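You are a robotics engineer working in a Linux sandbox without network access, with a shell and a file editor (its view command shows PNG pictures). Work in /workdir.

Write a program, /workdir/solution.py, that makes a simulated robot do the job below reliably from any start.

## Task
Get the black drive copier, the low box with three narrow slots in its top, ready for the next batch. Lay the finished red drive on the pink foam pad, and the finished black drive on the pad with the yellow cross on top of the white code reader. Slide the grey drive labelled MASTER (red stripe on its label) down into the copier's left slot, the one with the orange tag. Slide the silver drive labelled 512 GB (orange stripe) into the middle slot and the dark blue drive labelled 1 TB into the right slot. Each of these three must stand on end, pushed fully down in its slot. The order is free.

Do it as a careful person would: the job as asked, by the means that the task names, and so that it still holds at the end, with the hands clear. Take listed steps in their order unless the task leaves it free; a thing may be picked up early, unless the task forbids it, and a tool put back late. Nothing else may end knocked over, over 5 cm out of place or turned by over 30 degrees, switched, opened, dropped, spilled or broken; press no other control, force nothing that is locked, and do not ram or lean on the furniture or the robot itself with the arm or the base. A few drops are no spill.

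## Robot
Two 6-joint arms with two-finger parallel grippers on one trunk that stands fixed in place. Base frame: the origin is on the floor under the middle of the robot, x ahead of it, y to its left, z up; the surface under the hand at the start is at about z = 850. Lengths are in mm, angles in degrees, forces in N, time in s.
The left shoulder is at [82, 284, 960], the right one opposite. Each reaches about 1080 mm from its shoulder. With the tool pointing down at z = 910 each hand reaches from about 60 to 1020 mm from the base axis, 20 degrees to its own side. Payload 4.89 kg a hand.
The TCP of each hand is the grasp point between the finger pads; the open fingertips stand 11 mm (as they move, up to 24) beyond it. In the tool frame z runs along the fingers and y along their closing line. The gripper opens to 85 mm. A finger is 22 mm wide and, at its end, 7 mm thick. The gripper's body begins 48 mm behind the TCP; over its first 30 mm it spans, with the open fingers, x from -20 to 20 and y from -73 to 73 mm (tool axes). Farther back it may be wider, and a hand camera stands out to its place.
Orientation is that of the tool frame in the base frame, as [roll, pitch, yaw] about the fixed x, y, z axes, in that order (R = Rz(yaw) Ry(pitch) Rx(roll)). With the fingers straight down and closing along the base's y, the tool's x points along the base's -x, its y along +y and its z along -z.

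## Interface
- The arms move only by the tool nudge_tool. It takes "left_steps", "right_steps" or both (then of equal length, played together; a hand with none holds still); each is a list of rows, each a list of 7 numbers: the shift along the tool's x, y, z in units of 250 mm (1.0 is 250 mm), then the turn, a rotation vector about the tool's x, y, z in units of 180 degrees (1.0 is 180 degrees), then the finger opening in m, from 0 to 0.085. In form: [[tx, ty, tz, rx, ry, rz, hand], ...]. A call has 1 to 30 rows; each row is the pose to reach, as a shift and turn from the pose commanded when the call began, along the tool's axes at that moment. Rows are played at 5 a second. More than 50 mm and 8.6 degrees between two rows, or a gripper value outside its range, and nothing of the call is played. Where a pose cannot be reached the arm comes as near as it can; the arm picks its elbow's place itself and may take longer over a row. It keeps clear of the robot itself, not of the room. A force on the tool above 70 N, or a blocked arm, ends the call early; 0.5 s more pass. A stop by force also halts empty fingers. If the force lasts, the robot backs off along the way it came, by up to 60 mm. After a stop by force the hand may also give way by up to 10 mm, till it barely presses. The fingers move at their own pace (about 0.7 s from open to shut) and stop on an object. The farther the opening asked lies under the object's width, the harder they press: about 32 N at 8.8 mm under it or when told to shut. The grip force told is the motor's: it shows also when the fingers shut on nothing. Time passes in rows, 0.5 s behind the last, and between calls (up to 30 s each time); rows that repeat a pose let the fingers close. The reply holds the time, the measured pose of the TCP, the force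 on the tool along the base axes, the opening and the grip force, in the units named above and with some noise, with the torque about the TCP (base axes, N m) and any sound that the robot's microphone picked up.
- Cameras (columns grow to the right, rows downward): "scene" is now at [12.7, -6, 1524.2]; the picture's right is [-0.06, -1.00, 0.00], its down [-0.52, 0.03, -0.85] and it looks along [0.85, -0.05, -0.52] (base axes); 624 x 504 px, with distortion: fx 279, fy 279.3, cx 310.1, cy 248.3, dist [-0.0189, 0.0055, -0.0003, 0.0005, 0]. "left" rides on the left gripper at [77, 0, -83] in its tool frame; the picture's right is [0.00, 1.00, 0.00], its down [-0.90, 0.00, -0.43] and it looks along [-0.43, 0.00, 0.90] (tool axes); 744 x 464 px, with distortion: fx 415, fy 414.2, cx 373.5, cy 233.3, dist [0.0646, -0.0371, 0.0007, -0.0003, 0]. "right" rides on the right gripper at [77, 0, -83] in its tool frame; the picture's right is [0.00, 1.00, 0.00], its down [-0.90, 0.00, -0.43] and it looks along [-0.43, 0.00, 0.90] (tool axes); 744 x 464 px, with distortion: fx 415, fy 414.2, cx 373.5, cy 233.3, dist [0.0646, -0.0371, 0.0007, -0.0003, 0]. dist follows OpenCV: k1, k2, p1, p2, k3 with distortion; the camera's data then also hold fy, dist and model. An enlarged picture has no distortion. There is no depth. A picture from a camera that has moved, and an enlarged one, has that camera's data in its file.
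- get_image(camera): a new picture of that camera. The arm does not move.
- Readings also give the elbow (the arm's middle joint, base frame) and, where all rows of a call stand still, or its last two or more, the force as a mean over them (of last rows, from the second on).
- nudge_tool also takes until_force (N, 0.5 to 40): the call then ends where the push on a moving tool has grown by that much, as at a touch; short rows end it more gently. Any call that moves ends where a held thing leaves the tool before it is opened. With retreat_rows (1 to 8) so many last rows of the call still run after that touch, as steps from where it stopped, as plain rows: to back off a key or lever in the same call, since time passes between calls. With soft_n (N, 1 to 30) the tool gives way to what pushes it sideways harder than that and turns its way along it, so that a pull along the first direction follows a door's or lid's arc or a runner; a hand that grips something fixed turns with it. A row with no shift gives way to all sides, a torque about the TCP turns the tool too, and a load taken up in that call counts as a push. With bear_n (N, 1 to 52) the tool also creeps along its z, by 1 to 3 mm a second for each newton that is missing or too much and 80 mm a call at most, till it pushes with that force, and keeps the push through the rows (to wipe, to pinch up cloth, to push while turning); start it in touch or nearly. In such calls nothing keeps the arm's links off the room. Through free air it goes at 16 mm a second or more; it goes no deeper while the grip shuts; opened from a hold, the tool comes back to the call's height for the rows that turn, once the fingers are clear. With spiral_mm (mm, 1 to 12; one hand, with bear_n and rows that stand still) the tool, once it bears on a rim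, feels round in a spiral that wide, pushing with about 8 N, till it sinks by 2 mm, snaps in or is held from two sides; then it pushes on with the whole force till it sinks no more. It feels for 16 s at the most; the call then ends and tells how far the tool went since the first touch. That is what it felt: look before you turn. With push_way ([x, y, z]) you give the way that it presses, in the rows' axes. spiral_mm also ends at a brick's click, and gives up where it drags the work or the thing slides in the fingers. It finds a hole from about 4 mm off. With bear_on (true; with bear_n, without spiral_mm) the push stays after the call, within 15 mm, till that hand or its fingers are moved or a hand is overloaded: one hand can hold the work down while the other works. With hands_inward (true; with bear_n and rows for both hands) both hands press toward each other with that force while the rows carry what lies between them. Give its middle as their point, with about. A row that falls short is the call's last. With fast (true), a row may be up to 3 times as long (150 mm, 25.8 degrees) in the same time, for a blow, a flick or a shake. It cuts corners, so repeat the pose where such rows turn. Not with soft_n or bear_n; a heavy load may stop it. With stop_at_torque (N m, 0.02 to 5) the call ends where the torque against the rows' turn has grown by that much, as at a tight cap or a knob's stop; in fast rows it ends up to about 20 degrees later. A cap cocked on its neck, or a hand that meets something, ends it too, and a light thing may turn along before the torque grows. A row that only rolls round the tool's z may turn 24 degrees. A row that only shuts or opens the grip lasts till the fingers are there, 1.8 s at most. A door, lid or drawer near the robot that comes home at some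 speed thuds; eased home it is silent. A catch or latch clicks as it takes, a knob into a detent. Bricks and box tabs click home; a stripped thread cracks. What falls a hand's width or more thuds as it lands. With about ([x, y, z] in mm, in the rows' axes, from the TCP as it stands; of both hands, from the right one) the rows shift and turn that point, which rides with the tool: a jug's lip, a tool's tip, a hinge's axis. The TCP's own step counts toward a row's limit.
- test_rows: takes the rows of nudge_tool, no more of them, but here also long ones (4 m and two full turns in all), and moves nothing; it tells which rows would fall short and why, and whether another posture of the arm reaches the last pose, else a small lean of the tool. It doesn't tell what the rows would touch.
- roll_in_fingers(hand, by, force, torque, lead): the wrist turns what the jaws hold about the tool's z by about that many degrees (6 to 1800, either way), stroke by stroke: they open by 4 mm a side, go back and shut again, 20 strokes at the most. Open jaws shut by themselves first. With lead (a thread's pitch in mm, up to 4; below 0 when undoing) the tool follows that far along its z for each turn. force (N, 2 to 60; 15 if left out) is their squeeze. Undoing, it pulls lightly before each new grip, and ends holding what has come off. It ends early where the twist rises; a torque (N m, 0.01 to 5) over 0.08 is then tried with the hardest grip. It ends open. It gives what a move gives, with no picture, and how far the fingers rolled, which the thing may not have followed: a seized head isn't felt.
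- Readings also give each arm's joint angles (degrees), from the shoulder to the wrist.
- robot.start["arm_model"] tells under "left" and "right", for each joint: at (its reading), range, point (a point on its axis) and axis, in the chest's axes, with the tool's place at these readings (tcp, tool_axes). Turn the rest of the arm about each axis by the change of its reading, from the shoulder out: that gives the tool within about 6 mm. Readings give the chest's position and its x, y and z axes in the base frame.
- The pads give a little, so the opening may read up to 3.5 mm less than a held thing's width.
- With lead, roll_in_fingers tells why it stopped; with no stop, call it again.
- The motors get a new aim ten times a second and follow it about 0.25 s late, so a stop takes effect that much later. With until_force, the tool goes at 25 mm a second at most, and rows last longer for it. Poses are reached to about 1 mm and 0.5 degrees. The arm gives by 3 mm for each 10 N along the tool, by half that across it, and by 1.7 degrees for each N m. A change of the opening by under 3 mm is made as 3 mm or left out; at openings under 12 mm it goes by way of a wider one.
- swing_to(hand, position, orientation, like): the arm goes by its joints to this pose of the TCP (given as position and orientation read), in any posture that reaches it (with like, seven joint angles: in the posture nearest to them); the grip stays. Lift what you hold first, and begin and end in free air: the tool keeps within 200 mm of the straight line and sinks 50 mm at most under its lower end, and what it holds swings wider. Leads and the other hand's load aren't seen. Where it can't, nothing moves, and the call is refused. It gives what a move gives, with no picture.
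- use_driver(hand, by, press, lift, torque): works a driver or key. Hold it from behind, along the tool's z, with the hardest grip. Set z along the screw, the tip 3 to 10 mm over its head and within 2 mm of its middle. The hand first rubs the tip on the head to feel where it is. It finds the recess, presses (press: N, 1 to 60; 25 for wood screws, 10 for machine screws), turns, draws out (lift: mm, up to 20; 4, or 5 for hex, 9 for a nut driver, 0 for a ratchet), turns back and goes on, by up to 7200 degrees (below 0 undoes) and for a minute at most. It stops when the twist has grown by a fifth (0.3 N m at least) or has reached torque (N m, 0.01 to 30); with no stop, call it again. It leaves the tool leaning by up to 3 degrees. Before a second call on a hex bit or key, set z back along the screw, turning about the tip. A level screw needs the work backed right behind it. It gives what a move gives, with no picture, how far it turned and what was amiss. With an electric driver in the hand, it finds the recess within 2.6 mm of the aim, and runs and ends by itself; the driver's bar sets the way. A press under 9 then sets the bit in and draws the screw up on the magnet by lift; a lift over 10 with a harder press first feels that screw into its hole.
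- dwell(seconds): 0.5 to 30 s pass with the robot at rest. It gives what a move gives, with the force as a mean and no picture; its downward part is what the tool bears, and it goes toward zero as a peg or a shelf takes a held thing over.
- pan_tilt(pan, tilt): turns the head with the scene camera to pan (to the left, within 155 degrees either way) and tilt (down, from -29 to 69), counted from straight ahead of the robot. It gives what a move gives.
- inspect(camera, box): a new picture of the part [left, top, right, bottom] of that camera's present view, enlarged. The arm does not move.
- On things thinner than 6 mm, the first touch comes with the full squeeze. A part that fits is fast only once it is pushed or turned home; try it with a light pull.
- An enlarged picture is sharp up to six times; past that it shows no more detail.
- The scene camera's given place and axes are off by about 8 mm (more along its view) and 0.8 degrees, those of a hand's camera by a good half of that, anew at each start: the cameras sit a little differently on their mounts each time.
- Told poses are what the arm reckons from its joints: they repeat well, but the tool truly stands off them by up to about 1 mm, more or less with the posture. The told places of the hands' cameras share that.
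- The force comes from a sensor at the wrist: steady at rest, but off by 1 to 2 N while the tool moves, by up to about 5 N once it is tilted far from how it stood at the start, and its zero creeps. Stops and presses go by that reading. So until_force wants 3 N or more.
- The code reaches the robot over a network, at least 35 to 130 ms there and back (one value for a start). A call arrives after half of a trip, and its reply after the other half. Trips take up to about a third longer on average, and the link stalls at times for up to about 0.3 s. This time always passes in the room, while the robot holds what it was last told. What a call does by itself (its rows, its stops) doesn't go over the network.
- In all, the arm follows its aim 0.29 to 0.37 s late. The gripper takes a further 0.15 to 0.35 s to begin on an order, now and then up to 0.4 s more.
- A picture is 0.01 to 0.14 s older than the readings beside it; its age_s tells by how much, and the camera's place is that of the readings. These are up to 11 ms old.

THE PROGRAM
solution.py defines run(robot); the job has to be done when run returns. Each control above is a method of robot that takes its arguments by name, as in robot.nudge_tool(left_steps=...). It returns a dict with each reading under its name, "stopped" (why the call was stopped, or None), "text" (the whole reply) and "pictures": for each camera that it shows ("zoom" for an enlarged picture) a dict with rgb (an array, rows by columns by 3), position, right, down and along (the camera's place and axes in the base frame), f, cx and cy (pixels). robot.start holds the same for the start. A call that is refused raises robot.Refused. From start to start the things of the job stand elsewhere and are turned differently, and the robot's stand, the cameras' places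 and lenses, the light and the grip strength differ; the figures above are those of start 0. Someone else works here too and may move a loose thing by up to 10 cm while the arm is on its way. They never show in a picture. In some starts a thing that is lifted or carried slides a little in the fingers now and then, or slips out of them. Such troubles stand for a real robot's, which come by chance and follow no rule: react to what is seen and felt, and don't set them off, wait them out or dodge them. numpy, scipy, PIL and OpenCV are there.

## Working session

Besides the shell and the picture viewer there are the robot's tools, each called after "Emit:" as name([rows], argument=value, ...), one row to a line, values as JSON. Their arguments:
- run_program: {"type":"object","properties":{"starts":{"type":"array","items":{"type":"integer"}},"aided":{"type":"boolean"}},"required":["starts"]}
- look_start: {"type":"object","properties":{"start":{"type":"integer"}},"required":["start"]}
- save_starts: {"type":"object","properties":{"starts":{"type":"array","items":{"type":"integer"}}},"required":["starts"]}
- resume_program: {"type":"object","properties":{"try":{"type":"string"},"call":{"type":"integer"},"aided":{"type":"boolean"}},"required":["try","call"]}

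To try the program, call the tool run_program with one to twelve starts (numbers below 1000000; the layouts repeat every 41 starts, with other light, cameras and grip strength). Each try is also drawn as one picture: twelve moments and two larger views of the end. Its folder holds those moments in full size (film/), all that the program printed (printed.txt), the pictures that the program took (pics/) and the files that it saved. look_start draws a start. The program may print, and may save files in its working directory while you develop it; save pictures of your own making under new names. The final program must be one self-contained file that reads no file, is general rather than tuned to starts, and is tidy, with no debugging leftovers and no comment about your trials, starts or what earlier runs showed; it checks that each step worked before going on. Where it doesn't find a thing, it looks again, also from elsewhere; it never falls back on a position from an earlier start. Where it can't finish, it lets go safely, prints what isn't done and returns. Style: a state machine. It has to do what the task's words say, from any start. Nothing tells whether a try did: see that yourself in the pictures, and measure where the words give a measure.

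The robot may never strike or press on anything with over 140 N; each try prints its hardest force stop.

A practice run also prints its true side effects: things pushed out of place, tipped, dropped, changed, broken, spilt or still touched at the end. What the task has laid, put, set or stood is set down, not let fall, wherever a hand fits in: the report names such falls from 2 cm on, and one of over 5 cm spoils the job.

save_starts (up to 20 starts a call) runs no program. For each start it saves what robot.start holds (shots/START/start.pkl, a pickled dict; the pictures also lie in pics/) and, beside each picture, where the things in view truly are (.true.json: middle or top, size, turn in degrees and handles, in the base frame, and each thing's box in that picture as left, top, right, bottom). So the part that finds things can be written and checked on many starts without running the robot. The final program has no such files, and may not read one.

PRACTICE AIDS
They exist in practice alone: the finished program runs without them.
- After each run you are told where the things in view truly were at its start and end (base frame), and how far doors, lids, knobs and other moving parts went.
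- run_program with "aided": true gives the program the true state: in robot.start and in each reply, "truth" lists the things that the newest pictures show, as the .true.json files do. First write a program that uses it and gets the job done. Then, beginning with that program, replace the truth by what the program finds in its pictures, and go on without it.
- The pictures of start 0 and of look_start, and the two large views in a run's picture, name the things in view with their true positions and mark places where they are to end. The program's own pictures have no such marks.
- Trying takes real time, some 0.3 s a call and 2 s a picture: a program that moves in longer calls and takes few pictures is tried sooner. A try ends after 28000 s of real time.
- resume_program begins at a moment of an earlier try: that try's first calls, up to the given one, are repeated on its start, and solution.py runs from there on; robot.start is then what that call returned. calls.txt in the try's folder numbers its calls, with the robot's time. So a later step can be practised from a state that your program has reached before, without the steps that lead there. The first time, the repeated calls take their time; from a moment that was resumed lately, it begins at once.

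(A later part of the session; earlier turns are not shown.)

```bash
cd /workdir && cat src/a_geometry.py src/b_vision.py
```

```text
"""Get the drive copier ready for the next batch.

The two finished drives are lifted off the copier and laid on their pads. Each new drive
is turned on the bench until its connector faces the robot, taken with the hand leaning
45 degrees, swung upright and slid into its slot. Lengths are in mm, angles in degrees,
and a pose is a 4 x 4 matrix in the base frame unless it is said to be in another.
"""
import functools
import itertools
from dataclasses import dataclass
from enum import Enum, auto

import cv2
import numpy as np
from scipy.optimize import least_squares, minimize
from scipy.spatial import ConvexHull
from scipy.spatial.transform import Rotation

BENCH_TOP = 850.0
COPIER_TOP = BENCH_TOP + 80
READER_TOP = BENCH_TOP + 62
DRIVE = np.array([100.0, 70.0, 9.5])    # its x points to the connector, its z out of the label
FOAM = np.array([108.0, 73.0, 25.0])
SLOT_DEPTH = 40.0
SLOT_OFFSET = {"silver": 0.0, "blue": -110.0, "master": 110.0}    # left of the middle slot
FINISHED = ("red", "black")
DRIVES = FINISHED + tuple(SLOT_OFFSET)


# ---------------------------------------------------------------- geometry

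inverse = np.linalg.inv
norm = np.linalg.norm


def shift(x=0.0, y=0.0, z=0.0):
    pose = np.eye(4)
    pose[:3, 3] = x, y, z
    return pose


def turn(axes, angles):
    pose = np.eye(4)
    pose[:3, :3] = Rotation.from_euler(axes, angles, degrees=True).as_matrix()
    return pose


def from_vector(vector):
    """The pose given by a shift followed by a rotation vector."""
    pose = shift(*vector[:3])
    pose[:3, :3] = cv2.Rodrigues(np.radians(vector[3:]))[0]
    return pose


def to_vector(pose):
    return np.r_[pose[:3, 3], Rotation.from_matrix(pose[:3, :3]).as_rotvec(degrees=True)]


def apply(pose, points):
    return np.asarray(points, float) @ pose[:3, :3].T + pose[:3, 3]


def apart(first, second):
    """Distance and angle between two poses."""
    vector = to_vector(inverse(first) @ second)
    return norm(vector[:3]), norm(vector[3:])


def near(first, second, distance, angle):
    return bool(np.all(np.array(apart(first, second)) <= (distance, angle)))


def yaw_of(pose):
    return np.degrees(np.arctan2(pose[1, 0], pose[0, 0]))


def corners(pose, size):
    return apply(pose, np.array(list(itertools.product((-0.5, 0.5), repeat=3))) * size)


def tilt_of(pose):
    return np.degrees(np.arccos(np.clip(pose[2, 2], -1, 1)))


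def levelled(pose, height):
    return shift(*pose[:2, 3], height) @ turn("z", yaw_of(pose))


FLIPPED = turn("x", 180)
UPRIGHT = turn("ZY", [180, 90])    # a drive with its connector down and its label to the robot


# ---------------------------------------------------------------- vision

def tones(rgb):
    """Log brightness and two log colour ratios: exposure and colour cast only offset them."""
    mix = np.array([[1 / 3, 1 / 3, 1 / 3], [1, -1, 0], [0, 1, -1]], np.float32)
    return np.log(np.asarray(rgb, np.float32) + 15) @ mix.T


def light(rgb):
    """Roughly linear brightness, in which a blurred edge keeps its place."""
    return (np.asarray(rgb, np.float32) @ np.float32([0.3, 0.59, 0.11]) / 255) ** 1.6


class View:
    """An undistorted picture. `mount` corrects the camera pose that the robot tells."""

    def __init__(self, picture, mount):
        self.focal = picture["f"]
        self.lens = np.array([[self.focal, 0, picture["cx"]],
                              [0, picture.get("fy", self.focal), picture["cy"]], [0, 0, 1]])
        self.told = shift(*picture["position"])
        axes = np.column_stack([picture[key] for key in ("right", "down", "along")])
        self.told[:3, :3] = Rotation.from_matrix(axes).as_matrix()
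        self.pose = self.told @ mount
        rgb = np.ascontiguousarray(picture["rgb"], np.uint8)
        self.size = rgb.shape[1::-1]
        distortion = np.array(picture.get("dist", np.zeros(5)), float)
        maps = cv2.initUndistortRectifyMap(self.lens, distortion, None, self.lens, self.size,
                                           cv2.CV_32FC1)
        self.rgb = cv2.remap(rgb, *maps, cv2.INTER_CUBIC, borderMode=cv2.BORDER_REPLICATE)
        self.tones, self.light = tones(self.rgb), light(self.rgb)

    def project(self, points):
        pixels = apply(inverse(self.pose), points) @ self.lens.T
        return pixels[..., :2] / np.maximum(pixels[..., 2:], 1.0)

    def shows(self, points):
        pixels = self.project(points)
        return np.all((pixels > 1) & (pixels < np.array(self.size) - 2), axis=-1)

    def sample(self, image, grid):
        return cv2.remap(image, self.project(grid).astype(np.float32), None, cv2.INTER_LINEAR,
                         borderMode=cv2.BORDER_REPLICATE)

    def on_level(self, pixels, height):
        rays = np.c_[pixels, np.ones(len(pixels))] @ inverse(self.lens).T @ self.pose[:3, :3].T
        return self.pose[:3, 3] + rays * (height - self.pose[2, 3]) / rays[:, 2:]

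    def facing(self, pose):
        """The cosine of the angle between a pose's z axis and the way to the camera."""
        camera = apply(inverse(pose), self.pose[:3, 3])
        return camera[2] / norm(camera)

    def pixel_size(self, pose):
        return max(apply(inverse(self.pose), pose[:3, 3])[2], 50.0) / self.focal

    def offset(self, first, second):
        """The distance between two poses across the line of sight."""
        pixels = self.project([first[:3, 3], second[:3, 3]])
        return norm(pixels[0] - pixels[1]) * self.pixel_size(first)

    def smoothed(self, pose, cell):
        return cv2.GaussianBlur(self.tones, (0, 0), max(0.3, 0.4 * cell / self.pixel_size(pose)))

    def rectified(self, image, plane, half, cell):
        """The image on the x-y plane of a pose, `half` cells to each side of its origin."""
        cells = np.array([[cell, 0, -cell * half[0]], [0, cell, -cell * half[1]], [0, 0, 1]])
        warp = self.lens @ (inverse(self.pose) @ plane)[:3, [0, 1, 3]] @ cells
        return cv2.warpPerspective(image, warp, (2 * half[0] + 1, 2 * half[1] + 1),
                                   flags=cv2.INTER_LINEAR | cv2.WARP_INVERSE_MAP,
                                   borderMode=cv2.BORDER_REPLICATE)


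class Pattern:
    """The look of a flat face that lies `height` above its thing's origin.

    `patches` are coloured rectangles (x0, x1, y0, y1, rgb), of which the first holds all
    others. `edges` are the lines (x0, y0, x1, y1) that are sharp enough to measure by.
    """

    def __init__(self, patches, edges, height=0.0):
        self.patches, self.height = patches, height
        x0, x1, y0, y1, _ = patches[0]
        self.middle = shift((x0 + x1) / 2, (y0 + y1) / 2, height)
        self.extent = np.array([x1 - x0, y1 - y0]) / 2
        self.templates = {cell: self._draw(cell) for cell in (1, 2)}
        points, pieces = [], []
        for edge in edges:
            begin, end = np.c_[np.reshape(edge, (2, 2)), [height] * 2]
            count = round(np.sqrt(norm(end - begin)))
            points += [begin + (end - begin) * (k + 0.5) / count for k in range(count)]
            pieces += [(end - begin) / count] * count
        self.points, self.pieces = np.array(points), np.array(pieces)
        self.normals = np.cross(self.pieces, [0, 0, 1]) / norm(self.pieces, axis=1)[:, None]

    def colour_at(self, points):
        rgb = np.zeros(points.shape[:-1] + (3,), np.float32) + self.patches[0][4]
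        x, y = points[..., 0], points[..., 1]
        for x0, x1, y0, y1, colour in self.patches[1:]:
            rgb[(x >= x0) & (x < x1) & (y >= y0) & (y < y1)] = colour
        return rgb

    def _draw(self, cell):
        half = (self.extent // cell).astype(int)
        fine = [((np.arange(4 * (2 * n + 1)) - 1.5) / 4 - n) * cell for n in half]
        image = tones(self.colour_at(np.dstack(np.meshgrid(*fine)) + self.middle[:2, 3]))
        image = cv2.GaussianBlur(image, (0, 0), 2.0)
        return cv2.resize(image, None, fx=0.25, fy=0.25, interpolation=cv2.INTER_AREA)


def outline(x0, x1, y0, y1):
    return [(x0 + 1, y0, x1 - 1, y0), (x0 + 1, y1, x1 - 1, y1),
            (x0, y0 + 1, x0, y1 - 1), (x1, y0 + 1, x1, y1 - 1)]


PAPER = np.array([190, 186, 180])
STRIPE = {"master": (125, 42, 40), "silver": (175, 90, 42), "blue": (72, 48, 102),
          "red": (38, 85, 50), "black": (28, 105, 110)}
CASE = {"master": (70, 70, 70), "silver": (105, 105, 104), "blue": (18, 42, 85),
        "red": (105, 24, 22), "black": (20, 20, 20)}
TITLE_END = {"master": 13, "silver": 5, "blue": -10, "red": -8, "black": 8}


def label_pattern(name, end):
    """A drive's labelled face, as far toward the connector as x = `end`."""
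    stripe = np.array(STRIPE[name])
    patches = [(-44, end, -32, 32, CASE[name]), (-37, 37, -26, 26, PAPER),
               (-37, 37, 14.5, 26, stripe), (-33, 31, 17.8, 22.4, 0.6 * stripe + 0.4 * PAPER),
               (-33, TITLE_END[name], -2.5, 11, 0.42 * PAPER),
               (-33, -3, -21, -7, 0.88 * PAPER), (6, 32, -21, -7.5, 0.6 * PAPER)]
    edges = [(-36, y, min(36, end), y) for y in (-26, 14.5, 26)]
    edges += [(x, y0, x, y1) for x in (-37, 37) if x < end for y0, y1 in ((-25, 14), (16, 25))]
    return Pattern(patches, edges, DRIVE[2] / 2)


LABEL = {name: label_pattern(name, 44) for name in DRIVES}
LABEL_IN_SLOT = {name: label_pattern(name, 4) for name in SLOT_OFFSET}
HOUSING, HOLLOW, ORANGE, YELLOW = (62, 60, 62), (24, 24, 24), (205, 110, 45), (185, 145, 35)
MOUTH, TAG = (-6.75, 6.75, -37.4, 37.4), (-38.2, -21.8, -35, 35)
SLOT = Pattern([(-14, 14, -48, 48, HOUSING), (*MOUTH, HOLLOW)], outline(*MOUTH))
TAGGED_SLOT = Pattern([(-70, 30, -52, 56, HOUSING), (*MOUTH, HOLLOW), (*TAG, ORANGE),
                       (-35, -25, -29, 29, (210, 150, 105))], outline(*MOUTH) + outline(*TAG))
CROSS = Pattern([(-44, 44, -44, 44, HOUSING), (-36, 36, -5.6, 5.6, YELLOW),
                 (-5.6, 5.6, -36, 36, YELLOW)],
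                [edge for side in (-5.6, 5.6) for near_end, far_end in ((8, 35), (-8, -35))
                 for edge in ((near_end, side, far_end, side), (side, near_end, side, far_end))])

# How far a pose may be off its guess: along x, y, z, then about them.
RESTING = (30, 30, 0.2, 0.1, 0.1, 20)
LEVEL = (30, 30, 1.0, 0.3, 0.3, 20)
IN_SLOT = (30, 10, 3, 1, 2, 2)
HELD = (30, 30, 15, 0.2, 8, 20)
LOOSE = (30, 30, 15, 8, 8, 20)
FREE = (60, 60, 60, 20, 20, 20)


@dataclass
class Sighting:
    """A pattern found in one picture, with the camera's rays to its edges."""
    pattern: Pattern
    told: np.ndarray
    pose: np.ndarray
    rays: np.ndarray = None
    weights: np.ndarray = None
    likeness: float = 0.0
    support: float = 0.0

    @property
    def merit(self):
        return self.likeness + self.support

    def misfit(self, camera, pose):
        """How far, in weighted pixels, each ray passes from its edge."""
        seen = inverse(camera) @ pose
        planes = np.cross(apply(seen, self.pattern.points), self.pattern.pieces @ seen[:3, :3].T)
        return self.weights * np.sum(planes * self.rays, axis=1) / norm(planes, axis=1)


def tempered(errors, scale):
    """Residuals whose squares add up to a loss that outliers hardly sway."""
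    return np.sign(errors) * np.sqrt(np.log1p((errors / scale) ** 2))


def matches(view, pattern, guess, reach, angles, cell):
    """The best fit of the template at each angle in the guess's plane, best first."""
    template = pattern.templates[cell]
    span = int(reach / cell)
    half = template.shape[1] // 2 + span, template.shape[0] // 2 + span
    image = view.smoothed(guess, cell)
    found = []
    for angle in angles:
        pose = guess @ turn("z", angle)
        patch = view.rectified(image, pose @ pattern.middle, half, cell)
        scores = cv2.matchTemplate(patch, template, cv2.TM_CCOEFF_NORMED)
        inside = view.rectified(np.pad(np.ones(np.array(image.shape[:2]) - 2, np.uint8), 1),
                                pose @ pattern.middle, (span, span), cell)
        _, score, _, spot = cv2.minMaxLoc(scores * inside)
        found.append((score, pose @ shift(*(np.array(spot) - span) * cell)))
    return sorted(found, key=lambda match: -match[0])


def trace_edges(view, sighting, reach, by_colour):
    """Find each piece of edge within `reach` of where the sighting's pose puts it."""
    pattern = sighting.pattern
    across = np.linspace(-1.5 * reach, 1.5 * reach, 37)
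    lines = pattern.points[:, None] + across[:, None] * pattern.normals[:, None]
    profiles = np.mean([view.sample(view.tones if by_colour else view.light,
                                    apply(sighting.pose, lines + share * pattern.pieces[:, None]))
                        for share in np.linspace(-0.45, 0.45, 15)], axis=0)
    if by_colour:
        change = np.subtract(*(tones(pattern.colour_at(pattern.points + side * pattern.normals))
                               for side in (1, -1)))
        signal = np.einsum("nkc,nc->nk", profiles, change / np.sum(change ** 2, axis=1)[:, None])
    else:
        signal = profiles / (profiles.mean(axis=1)[:, None] + 0.02)
    slope = np.gradient(cv2.GaussianBlur(signal, (13, 1), 2.0), axis=1)
    slope = np.maximum(slope, -slope * (0.3 if by_colour else 1))
    peak = 6 + np.argmax((slope * np.exp(-0.3 * (across / reach) ** 2))[:, 6:-6], axis=1)
    before, at, after = (slope[np.arange(len(peak)), peak + k] for k in (-1, 0, 1))
    fraction = np.clip((after - before) / np.maximum(2 * (2 * at - before - after), 1e-9), -2, 2)
    offset = across[peak] + fraction * (across[1] - across[0])
    spots = apply(sighting.pose, pattern.points + offset[:, None] * pattern.normals)
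    rays = apply(inverse(view.pose), spots)
    sighting.rays = view.focal * rays / norm(rays, axis=1)[:, None]
    sighting.weights = (np.minimum(at / (0.025 if by_colour else 0.06), 1)
                        * view.shows(spots) * (np.abs(offset) < reach))


def refine(view, pattern, pose, freedom):
    """Fit the pose to the pattern's edges and rate the result."""
    sighting = Sighting(pattern, view.told, pose)
    pixel = view.pixel_size(pose)
    change = np.zeros(6)
    for reach, slack, by_colour in ((3.5, 2.0, True), (2.5, 0.8, True),
                                    (1.2, 0.4, False), (0.8, 0.15, False)):
        trace_edges(view, sighting, max(reach, 2 * pixel), by_colour)
        scale = max(slack / pixel, 0.4)
        change = least_squares(
            lambda v: np.r_[tempered(sighting.misfit(view.pose, pose @ from_vector(v)), scale),
                            v / freedom], change, method="lm", max_nfev=100).x
        sighting.pose = pose @ from_vector(change)
    errors = np.abs(sighting.misfit(view.pose, sighting.pose))
    sighting.support = np.mean((sighting.weights > 0.1) & (errors < sighting.weights))
    sighting.likeness = matches(view, pattern, sighting.pose, 0, [0], 2)[0][0]
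    return sighting


def best_fit(view, pattern, pose, freedom):
    """Refine a rough match from several distances and tilts: print can pass for an edge."""
    ray = pose[:3, 3] - view.pose[:3, 3]
    beginnings = [pose]
    if freedom is not LEVEL:
        beginnings += [shift(*farther * ray) @ pose for farther in (-0.05, 0.05)]
        beginnings += [pose @ turn("y", tilt) for tilt in (-6, 6)]
    matched = [matches(view, pattern, one, 4, range(-6, 7, 2), 1)[0][1] for one in beginnings]
    return max((refine(view, pattern, one, freedom) for one in matched),
               key=lambda seen: seen.merit)


def sightings(view, pattern, guess, reach, swing, freedom):
    """Yield the likely places of a pattern within `reach` and `swing` of a guess."""
    if view.facing(guess) < 0.05:
        return
    tried = []
    angles = np.arange(-(swing // 10) * 10, min(swing + 1, 180), 10)
    for score, pose in matches(view, pattern, guess, reach, angles, 2):
        if score < 0.4 or len(tried) == 3:
            return
        if not any(near(pose, other, 25, 45) for other in tried):
            tried.append(pose)
            seen = best_fit(view, pattern, pose, freedom)
            if min(seen.likeness, seen.support) > 0.5 and seen.merit > 1.2:
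                yield seen


def find(view, pattern, guess, reach, swing, freedom=LEVEL):
    return next(sightings(view, pattern, guess, reach, swing, freedom), None)


def owner(view, pose):
    """The drive that has the stripe and case colours seen at this pose."""
    def tint(*rows):
        grid = [[(x, y, DRIVE[2] / 2) for x in range(-33, 4, 2)] for y in rows]
        return np.median(view.sample(view.tones, apply(pose, grid)), axis=(0, 1))[1:]

    def agreement(name):
        known = (tones([STRIPE[name], CASE[name]]) - tones(PAPER))[:, 1:] * weights
        return np.sum(known * seen) / (norm(known) * norm(seen) + 1e-6)

    weights = np.array([[1.0], [0.6]])
    seen = (np.array([tint(17, 20, 23.5), tint(-29, -31)]) - tint(-5, -12, -23)) * weights
    best = max(DRIVES, key=agreement)
    return best if agreement(best) > 0.85 else None


def find_label(view, name, guess, reach, swing=180, freedom=LOOSE, patterns=LABEL):
    return next((seen for seen in sightings(view, patterns[name], guess, reach, swing, freedom)
                 if owner(view, seen.pose) == name), None)


def find_tilted_label(view, name, point, reach):
    """A label within `reach` of a point, whichever way it faces."""
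    planes = [shift(*point) @ turn("ZY", [heading, tilt])
              for tilt, step in ((0, 360), (20, 60), (42, 30), (66, 24), (90, 20))
              for heading in range(0, 360, step)]
    fits = [matches(view, LABEL[name], plane, reach, range(0, 360, 10), 2)[0]
            for plane in planes if view.facing(plane) > 0.25]
    found = [find_label(view, name, pose, 6, 0, FREE)
             for _, pose in sorted(fits, key=lambda fit: -fit[0])[:8]]
    return max(filter(None, found), key=lambda seen: seen.merit, default=None)


def find_back(view, name, point, reach):
    """The pose of a level drive that lies on its label: a plain face within four edges."""
    cell = 2.5
    half_length, half_width = (DRIVE[:2] / 2 / cell).astype(int)
    border = half_length + 2
    half = int(reach / cell) + border
    face = shift(*point) @ shift(z=DRIVE[2] / 2)
    image = view.smoothed(face, cell)
    fits = []
    for angle in range(-90, 90, 3):
        patch = view.rectified(image, face @ turn("z", angle), (half, half), cell)
        along, across = (np.minimum(norm(np.gradient(patch, axis=axis), axis=2) / 0.08, 1)
                         for axis in (1, 0))
        ends = cv2.blur(along, (1, 2 * half_width - 3))
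        sides = cv2.blur(across, (2 * half_length - 3, 1))
        rims = [np.roll(edge, sign * offset, axis) for sign in (1, -1)
                for edge, offset, axis in ((ends, half_length, 1), (sides, half_width, 0))]
        inner = 2 * half_length - 5, 2 * half_width - 5
        off_colour = norm((cv2.blur(patch, inner) - tones(CASE[name]))[..., 1:], axis=2)
        scores = ((np.min(rims, axis=0) + np.mean(rims, axis=0)) / 2
                  - cv2.blur(np.maximum(along, across), inner) - np.maximum(off_colour - 0.25, 0))
        _, score, _, spot = cv2.minMaxLoc(scores[border:-border, border:-border])
        fits.append((score, turn("z", angle) @ shift(*(np.array(spot) + border - half) * cell)))
    score, pose = max(fits, key=lambda fit: fit[0])
    return shift(*point) @ pose @ FLIPPED if score > 0.35 else None


def adjust(leeway, seen, places, freedom=None):
    """Fit a camera's mount to sightings by name; with a freedom, fit the things' places too."""
    free = list(places) if freedom else []
    spread = np.concatenate([leeway] + [freedom] * len(free))

    def unpack(values):
        mount, *changes = (from_vector(vector) for vector in values.reshape(-1, 6))
        return mount, places | {name: places[name] @ change for name, change in zip(free, changes)}

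    def errors(values):
        mount, poses = unpack(values)
        return np.concatenate([one.misfit(one.told @ mount, poses[name]) for name, one in seen])

    values = np.zeros(len(spread))
    for scale in (12, 4, 1.5):
        values = least_squares(lambda v: np.r_[tempered(errors(v), scale), v / spread], values).x
    return unpack(values)


def blob_outline(mask):
    """Points along the rim of the mask's largest patch, and that patch's area."""
    mask = cv2.morphologyEx(mask.astype(np.uint8), cv2.MORPH_OPEN, np.ones((7, 7), np.uint8))
    rims, _ = cv2.findContours(mask, cv2.RETR_EXTERNAL, cv2.CHAIN_APPROX_NONE)
    if not rims:
        return None, 0.0
    rim = max(rims, key=cv2.contourArea)
    return rim[::max(1, len(rim) // 120), 0].astype(float), cv2.contourArea(rim)


def fit_box(view, rim, size, guess):
    """Shift and turn a level box till it encloses the rim; parts of it may be hidden."""
    def placed(values):
        return shift(*values[:2]) @ guess @ turn("z", values[2])

    def errors(values):
        pixels = view.project(corners(placed(values), size))
        sides = ConvexHull(pixels).equations
        outside = np.max(rim @ sides[:, :2].T + sides[:, 2], axis=1) * view.pixel_size(guess)
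        return np.r_[np.where(outside > 0, outside / 2, np.tanh(outside / 2)), values / 30]

    fit = least_squares(errors, np.zeros(3), max_nfev=30)
    return fit.cost / len(rim), placed(fit.x)


def find_foam(view, last=None):
    """The pose of the pink pad; of two that fit equally, the one near its `last` pose."""
    _, redness, greenness = cv2.split(cv2.GaussianBlur(view.tones, (0, 0), 1.2))
    rim, area = blob_outline((redness > 0.18) & (redness < 0.75) & (greenness < 0.12)
                             & (view.rgb[..., 1] > 35))
    if rim is None:
        return None
    middle = shift(*view.on_level(rim, BENCH_TOP + FOAM[2] / 2).mean(axis=0))
    if area * view.pixel_size(middle) ** 2 < 1500:
        return None
    cost, pose = min((fit_box(view, rim, FOAM - 1, middle @ turn("z", angle))
                      for angle in range(-60, 91, 30)), key=lambda fit: fit[0])
    if last is not None:
        other_cost, other = fit_box(view, rim, FOAM - 1, last)
        if other_cost < cost + 0.05:
            cost, pose = other_cost, other
    return pose if cost < 0.45 else None


def mat_share(view, points):
    """How many of these points show the bare green mat."""
    seen = view.sample(view.tones, np.reshape(points, (1, -1, 3)))[0]
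    return np.mean((seen[:, 1] < -0.15) & (seen[:, 2] > -0.12))


class Head:
    """The scene camera."""

    def __init__(self, robot):
        self.robot = robot
        self.mount = np.eye(4)
        self.overview = robot.start["pictures"]["scene"]

    def turn_to(self, pan, tilt):
        self.robot.pan_tilt(pan=pan, tilt=tilt)
        self.overview = self.robot.get_image(camera="scene")["pictures"]["scene"]

    def look(self, point, size):
        """A picture enlarged to a box of this size about the point."""
        whole = View(self.overview, self.mount)
        pixels, frame = whole.project(corners(shift(*point), size)), np.array(whole.size)
        half = frame / 2 * np.clip(np.max(np.ptp(pixels, axis=0) / frame), 1 / 6, 1)
        middle = np.clip((pixels.min(axis=0) + pixels.max(axis=0)) / 2, half, frame - half)
        box = np.r_[middle - half, middle + half].round().astype(int).tolist()
        return View(self.robot.inspect(camera="scene", box=box)["pictures"]["zoom"], self.mount)
```

```bash
cd /workdir && cat src/c_arm.py
```

```text
# ---------------------------------------------------------------- arms

class Setback(Exception):
    """A step did not work out."""


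# Keep-out boxes (x0, x1, y0, y1, z0, z1) about the middle slot's mouth and the yellow cross.
AROUND_COPIER = {
    "bench": (-540, 400, -700, 1200, -130, -80), "copier": (-92, 82, -182, 182, -80, 0),
    "controls": (-114, -90, -160, 52, -60, -20), "monitor": (180, 270, -400, 140, -80, 400),
    "cabinet": (-5, 340, 222, 640, -80, 420), "cabinet handle": (-42, -5, 575, 615, 70, 300),
    "valve": (-30, -5, 235, 345, -55, 15), "dispenser": (-115, -55, 210, 270, -80, 10),
    "fan": (130, 330, -620, -400, -80, 230), "instruments": (-250, 340, 700, 1200, -80, 200)}
AROUND_READER = {
    "reader": (-76, 98, -106, 106, -62, 0), "button": (-84, -76, -45, -18, -40, -12),
    "post": (72, 98, -96, -68, 0, 245), "boom": (-5, 98, -96, 5, 205, 250),
    "scanner": (-28, 28, -28, 28, 170, 240)}

# Balls (x, y, z, radius) that cover the hand above its fingers, in the tool frame.
HAND = np.array([(0, 52, -42, 21), (0, -52, -42, 21), (0, 50, -75, 23), (0, -50, -75, 23),
                 (0, 18, -68, 24), (0, -18, -68, 24), (0, 0, -95, 32), (-43, 0, -103, 24),
                 (81, 0, -103, 21), (52, 0, -118, 12), (0, 0, -130, 44), (0, 0, -165, 42),
                 (0, 0, -200, 42), (0, 0, -240, 44), (0, 0, -265, 42)], float)
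FINGER_WIDTH, FINGER_THICKNESS = 22.0, 7.0
WIDE_OPEN, RELEASE, SQUEEZE, SHUT = 85.0, 80.0, 58.0, 0.0
MOST_ROWS = 30
GIVE = 0.55    # how far the leaning hand yields to each newton
CAMERA_AT, LINE_OF_SIGHT = np.array([77.0, 0, -83]), np.array([-0.276, 0, 0.961])


def fingertip(opening):
    """How far the fingertips stand beyond the TCP."""
    return np.interp(opening, (SHUT, 40, 70, WIDE_OPEN), (23.7, 22.2, 16, 11))


def hand_at(heading, lean):
    """Fingers down with the camera toward `heading`; `lean` points them toward that side."""
    return turn("ZYX", [heading, -lean, 180])


def finger_marks(opening, margin):
    """Points over the ends of both fingers, in the tool frame."""
    xs = np.linspace(-1, 1, 5) * (FINGER_WIDTH / 2 + margin)
    ys = opening / 2 + np.linspace(0, FINGER_THICKNESS + margin, 4)
    return np.array(list(itertools.product(xs, np.r_[ys, -ys], [fingertip(opening)])))


def boxes_about(pose, boxes):
    limits = np.reshape(list(boxes.values()), (-1, 3, 2))
    return [(pose @ shift(*box.mean(axis=1)), box[:, 1] - box[:, 0]) for box in limits]


class Room:
    """Obstacles, given as the poses and sizes of boxes."""

    def __init__(self, boxes):
        self.frames = inverse(np.array([pose for pose, _ in boxes]))
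        self.halves = np.array([size for _, size in boxes])[:, None] / 2

    def clearance(self, points, radii=0.0):
        local = points @ self.frames[:, :3, :3].transpose(0, 2, 1) + self.frames[:, None, :3, 3]
        beyond = np.abs(local) - self.halves
        distance = norm(np.maximum(beyond, 0), axis=2) + np.minimum(beyond.max(axis=2), 0)
        return np.min(distance - radii)


class Arm:
    """One arm: what it can reach, the room that it takes up, and its moves."""

    def __init__(self, robot, hand):
        self.robot, self.hand, self.reply = robot, hand, robot.start
        self.opening = WIDE_OPEN
        self.mount = None
        model = robot.start["arm_model"][hand]
        points, lateral = np.array(model["point"]), np.array(model["axis"][1])
        flat = points - np.outer(points @ lateral, lateral)
        self.base = robot.start["chest position"] + points[0] @ robot.start["chest axes"]
        self.offset = (points[5] - points[0]) @ lateral
        self.upper, self.fore = norm(flat[3] - flat[1]), norm(flat[4] - flat[3])
        self.neck = abs((points[6] - points[5]) @ model["axis"][5])
        self.length = abs((model["tcp"] - points[5]) @ model["axis"][6])
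        self.rest = shift(380, 1.1 * self.base[1], BENCH_TOP + 350) @ hand_at(180, 0)

    @property
    def pose(self):
        return (shift(*self.reply[f"{self.hand}_position"])
                @ turn("xyz", self.reply[f"{self.hand}_orientation"]))

    @property
    def width(self):
        return self.reply[f"{self.hand}_grip_width"]

    @property
    def holds_drive(self):
        return self.opening == SQUEEZE and self.width > SQUEEZE + 2

    def bearing(self, tool):
        """The direction of the arm's plane, in radians."""
        x, y, _ = apply(tool, [0, 0, -self.length]) - self.base
        return np.arctan2(y, x) - np.arcsin(np.clip(self.offset / np.hypot(x, y), -1, 1))

    def clearance(self, tool, room):
        """How far hand and arm stay from the obstacles and from the limits of their reach."""
        bearing = self.bearing(tool)
        ahead = np.array([np.cos(bearing), np.sin(bearing), 0])
        lateral = np.array([-ahead[1], ahead[0], 0])
        neck = np.cross(tool[:3, 2], lateral)
        neck /= norm(neck)
        knuckle = apply(tool, [0, 0, -self.length]) - self.neck * neck
        wrist = knuckle - self.offset * lateral
        reach = wrist - self.base
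        span = norm(reach)
        along = (span ** 2 + self.upper ** 2 - self.fore ** 2) / (2 * span)
        rise = np.sqrt(max(self.upper ** 2 - along ** 2, 0))
        elbow = self.base + (along * reach + rise * np.cross(reach, lateral)) / span
        links = np.vstack([knuckle + np.outer([60, 20, -15], neck),
                           np.linspace(knuckle, wrist + 0.15 * (wrist - knuckle), 5),
                           np.linspace(wrist, elbow, 10)])
        twist_left = np.degrees(np.arccos(np.clip(tool[:3, 0] @ neck, -1, 1))) - 8
        return min(room.clearance(np.vstack([apply(tool, HAND[:, :3]), links]),
                                  np.r_[HAND[:, 3], np.full(len(links), 44.0)]),
                   1.5 * (self.upper + self.fore - 4 - span), reach @ ahead - 130, 2 * twist_left)

    def steps(self, begin, end, stride):
        """Poses that ease from one pose to another and keep the wrist off its end stop."""
        def coordinates(tool):
            heading, roll, pitch = Rotation.from_matrix(
                (tool @ FLIPPED)[:3, :3]).as_euler("ZXY", degrees=True)
            bearing = np.degrees(self.bearing(tool))
            return np.r_[tool[:3, 3], bearing + (heading - bearing) % 360, roll, pitch]

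        first = coordinates(begin)
        way = coordinates(end) - first
        count = int(max(norm(way[:3]) / stride, np.abs(way[3:]).sum() / 7.5)) + 1
        shares = np.r_[(np.arange(count) + 0.5) / count, 1.0]
        return [shift(*at[:3]) @ turn("ZXY", at[3:]) @ FLIPPED
                for at in first + np.outer(shares, way)]

    def play(self, poses, origin, **options):
        """Go through the poses from the one last commanded; return why it ended early, if so."""
        holding = self.holds_drive
        rows = [(to_vector(inverse(origin) @ pose) / np.repeat([250, 180], 3)).tolist()
                + [self.opening / 1000] for pose in poses]
        self.reply = self.robot.nudge_tool(**{f"{self.hand}_steps": rows}, **options)
        if holding and not self.holds_drive:
            raise Setback("the drive left the fingers")
        return self.reply["stopped"]

    def move(self, *waypoints, stride=20):
        legs = itertools.pairwise([self.pose, *waypoints])
        poses = [pose for leg in legs for pose in self.steps(*leg, stride)]
        for part in np.array_split(poses, (len(poses) - 1) // MOST_ROWS + 1):
            stopped = self.play(part, self.pose)
            if stopped:
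                raise Setback(stopped)

    def feel(self, target, force, stride=3):
        """Creep toward the target till something pushes back, and leave no push on it."""
        stride = max(stride, apart(self.pose, target)[0] / (MOST_ROWS - 2))
        touched = self.play(self.steps(self.pose, target, stride), self.pose, until_force=force)
        if not touched and not near(self.pose, target, 2, 2):
            self.play([self.pose], target)
        return bool(touched)

    def grip(self, opening):
        self.opening = opening
        self.play([self.pose], self.pose)

    def withdraw(self):
        """Go from the pose of the start back toward the trunk, then aside."""
        back = self.rest.copy()
        back[:2, 3] = back[0, 3] + 40, self.pose[1, 3]
        self.move(back, self.rest, stride=40)

    def back_off(self, room):
        """Draw the fingers away from what they were at."""
        along, upward = self.pose @ shift(z=-45), shift(z=40) @ self.pose
        is_free = self.clearance(along, room) > min(self.clearance(upward, room), 10)
        self.move(along if is_free else upward)

    def travel(self, target, room, load=None):
        """Move by a clear route; `load` is a held drive's pose in the tool frame."""
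        if load is None:
            tips = finger_marks(self.opening, 2)
        else:
            grid = itertools.product(np.linspace(-0.5, 0.5, 5), (-0.5, 0, 0.5), (-0.5, 0.5))
            tips = np.vstack([finger_marks(DRIVE[1], 2), apply(load, list(grid) * DRIVE)])

        def gap(tool):
            return min(self.clearance(tool, room), room.clearance(apply(tool, tips)))

        def ways_out(tool):
            back = -tool[:3, 2] * (120, 120, 0)
            home = (self.base - tool[:3, 3]) * (0.15, 0.15, 0)
            return [shift(*aside) @ shift(z=up) @ tool for aside in (np.zeros(3), back, home)
                    for up in (0, 35, 90, 160) if up or norm(aside) > 20]

        @functools.cache
        def is_clear(first, second):
            return all(gap(tool) > needed for tool in self.steps(nodes[first], nodes[second], 15))

        def length(route):
            return sum(norm(nodes[a][:3, 3] - nodes[b][:3, 3]) + 30
                       for a, b in itertools.pairwise(route))

        needed = min(gap(self.pose) - 2, gap(target) - 2, 12)
        hub = shift(480, self.base[1] / 4, BENCH_TOP + 200) @ hand_at(180, 0)
        exits, entries = ways_out(self.pose), ways_out(target)
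        nodes = [self.pose, target, hub, *exits, *entries]
        stops = [None, *range(3, 3 + len(exits))], [None, 2], [None, *range(-len(entries), 0)]
        routes = [[0, *filter(None, between), 1] for between in itertools.product(*stops)]
        for route in sorted(routes, key=length):
            if all(is_clear(*leg) for leg in itertools.pairwise(route)):
                return self.move(*(nodes[k] for k in route[1:]), stride=40 if load is None else 25)
        raise Setback("there is no clear way for the arm")

    def viewpoint(self, point, room, distance=190, heading=180, lean=15):
        """A clear pose from which the camera sees the point, as near as may be to the one asked."""
        options = itertools.product((0, -25, 25, -50, 50, -90, 90), (0, -15, -30, -45), (0, 60))
        for swing, tilt, farther in sorted(options, key=lambda option: np.abs(option).sum()):
            tool = (shift(*point) @ hand_at(heading + swing, max(lean + tilt, -45))
                    @ shift(*-(CAMERA_AT + (distance + farther) * LINE_OF_SIGHT)))
            if min(self.clearance(tool, room),
                   room.clearance(apply(tool, finger_marks(WIDE_OPEN, 0)))) > 30:
                return tool
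        raise Setback("the camera cannot be brought there")

    def fingertips_on(self, point, room, depth=0.0):
        """The most upright clear pose with the lowest edge of the shut fingers on the point."""
        for heading, lean in itertools.product((180, 135, 225, 90, 270), (0, -15, -30, -40)):
            edge = shift(-np.sign(lean) * FINGER_WIDTH / 2, 0, fingertip(SHUT))
            tool = shift(*point) @ hand_at(heading, lean) @ inverse(edge)
            if min(self.clearance(shift(z=up) @ tool, room) for up in (-depth, 20)) > 8:
                return tool
        raise Setback("the fingertips cannot be brought there")

    def look(self):
        picture = self.robot.get_image(camera=self.hand)["pictures"][self.hand]
        return View(picture, np.eye(4) if self.mount is None else self.mount)


def grasp_on_drive(heading, lean, along):
    """The tool in a lying drive's frame, the gripping fingers just above its underside."""
    drop = (fingertip(DRIVE[1]) * np.cos(np.radians(lean))
            + FINGER_WIDTH / 2 * abs(np.sin(np.radians(lean))))
    return turn("z", heading) @ shift(along, 0, drop + 0.4 - DRIVE[2] / 2) @ hand_at(0, lean)
```

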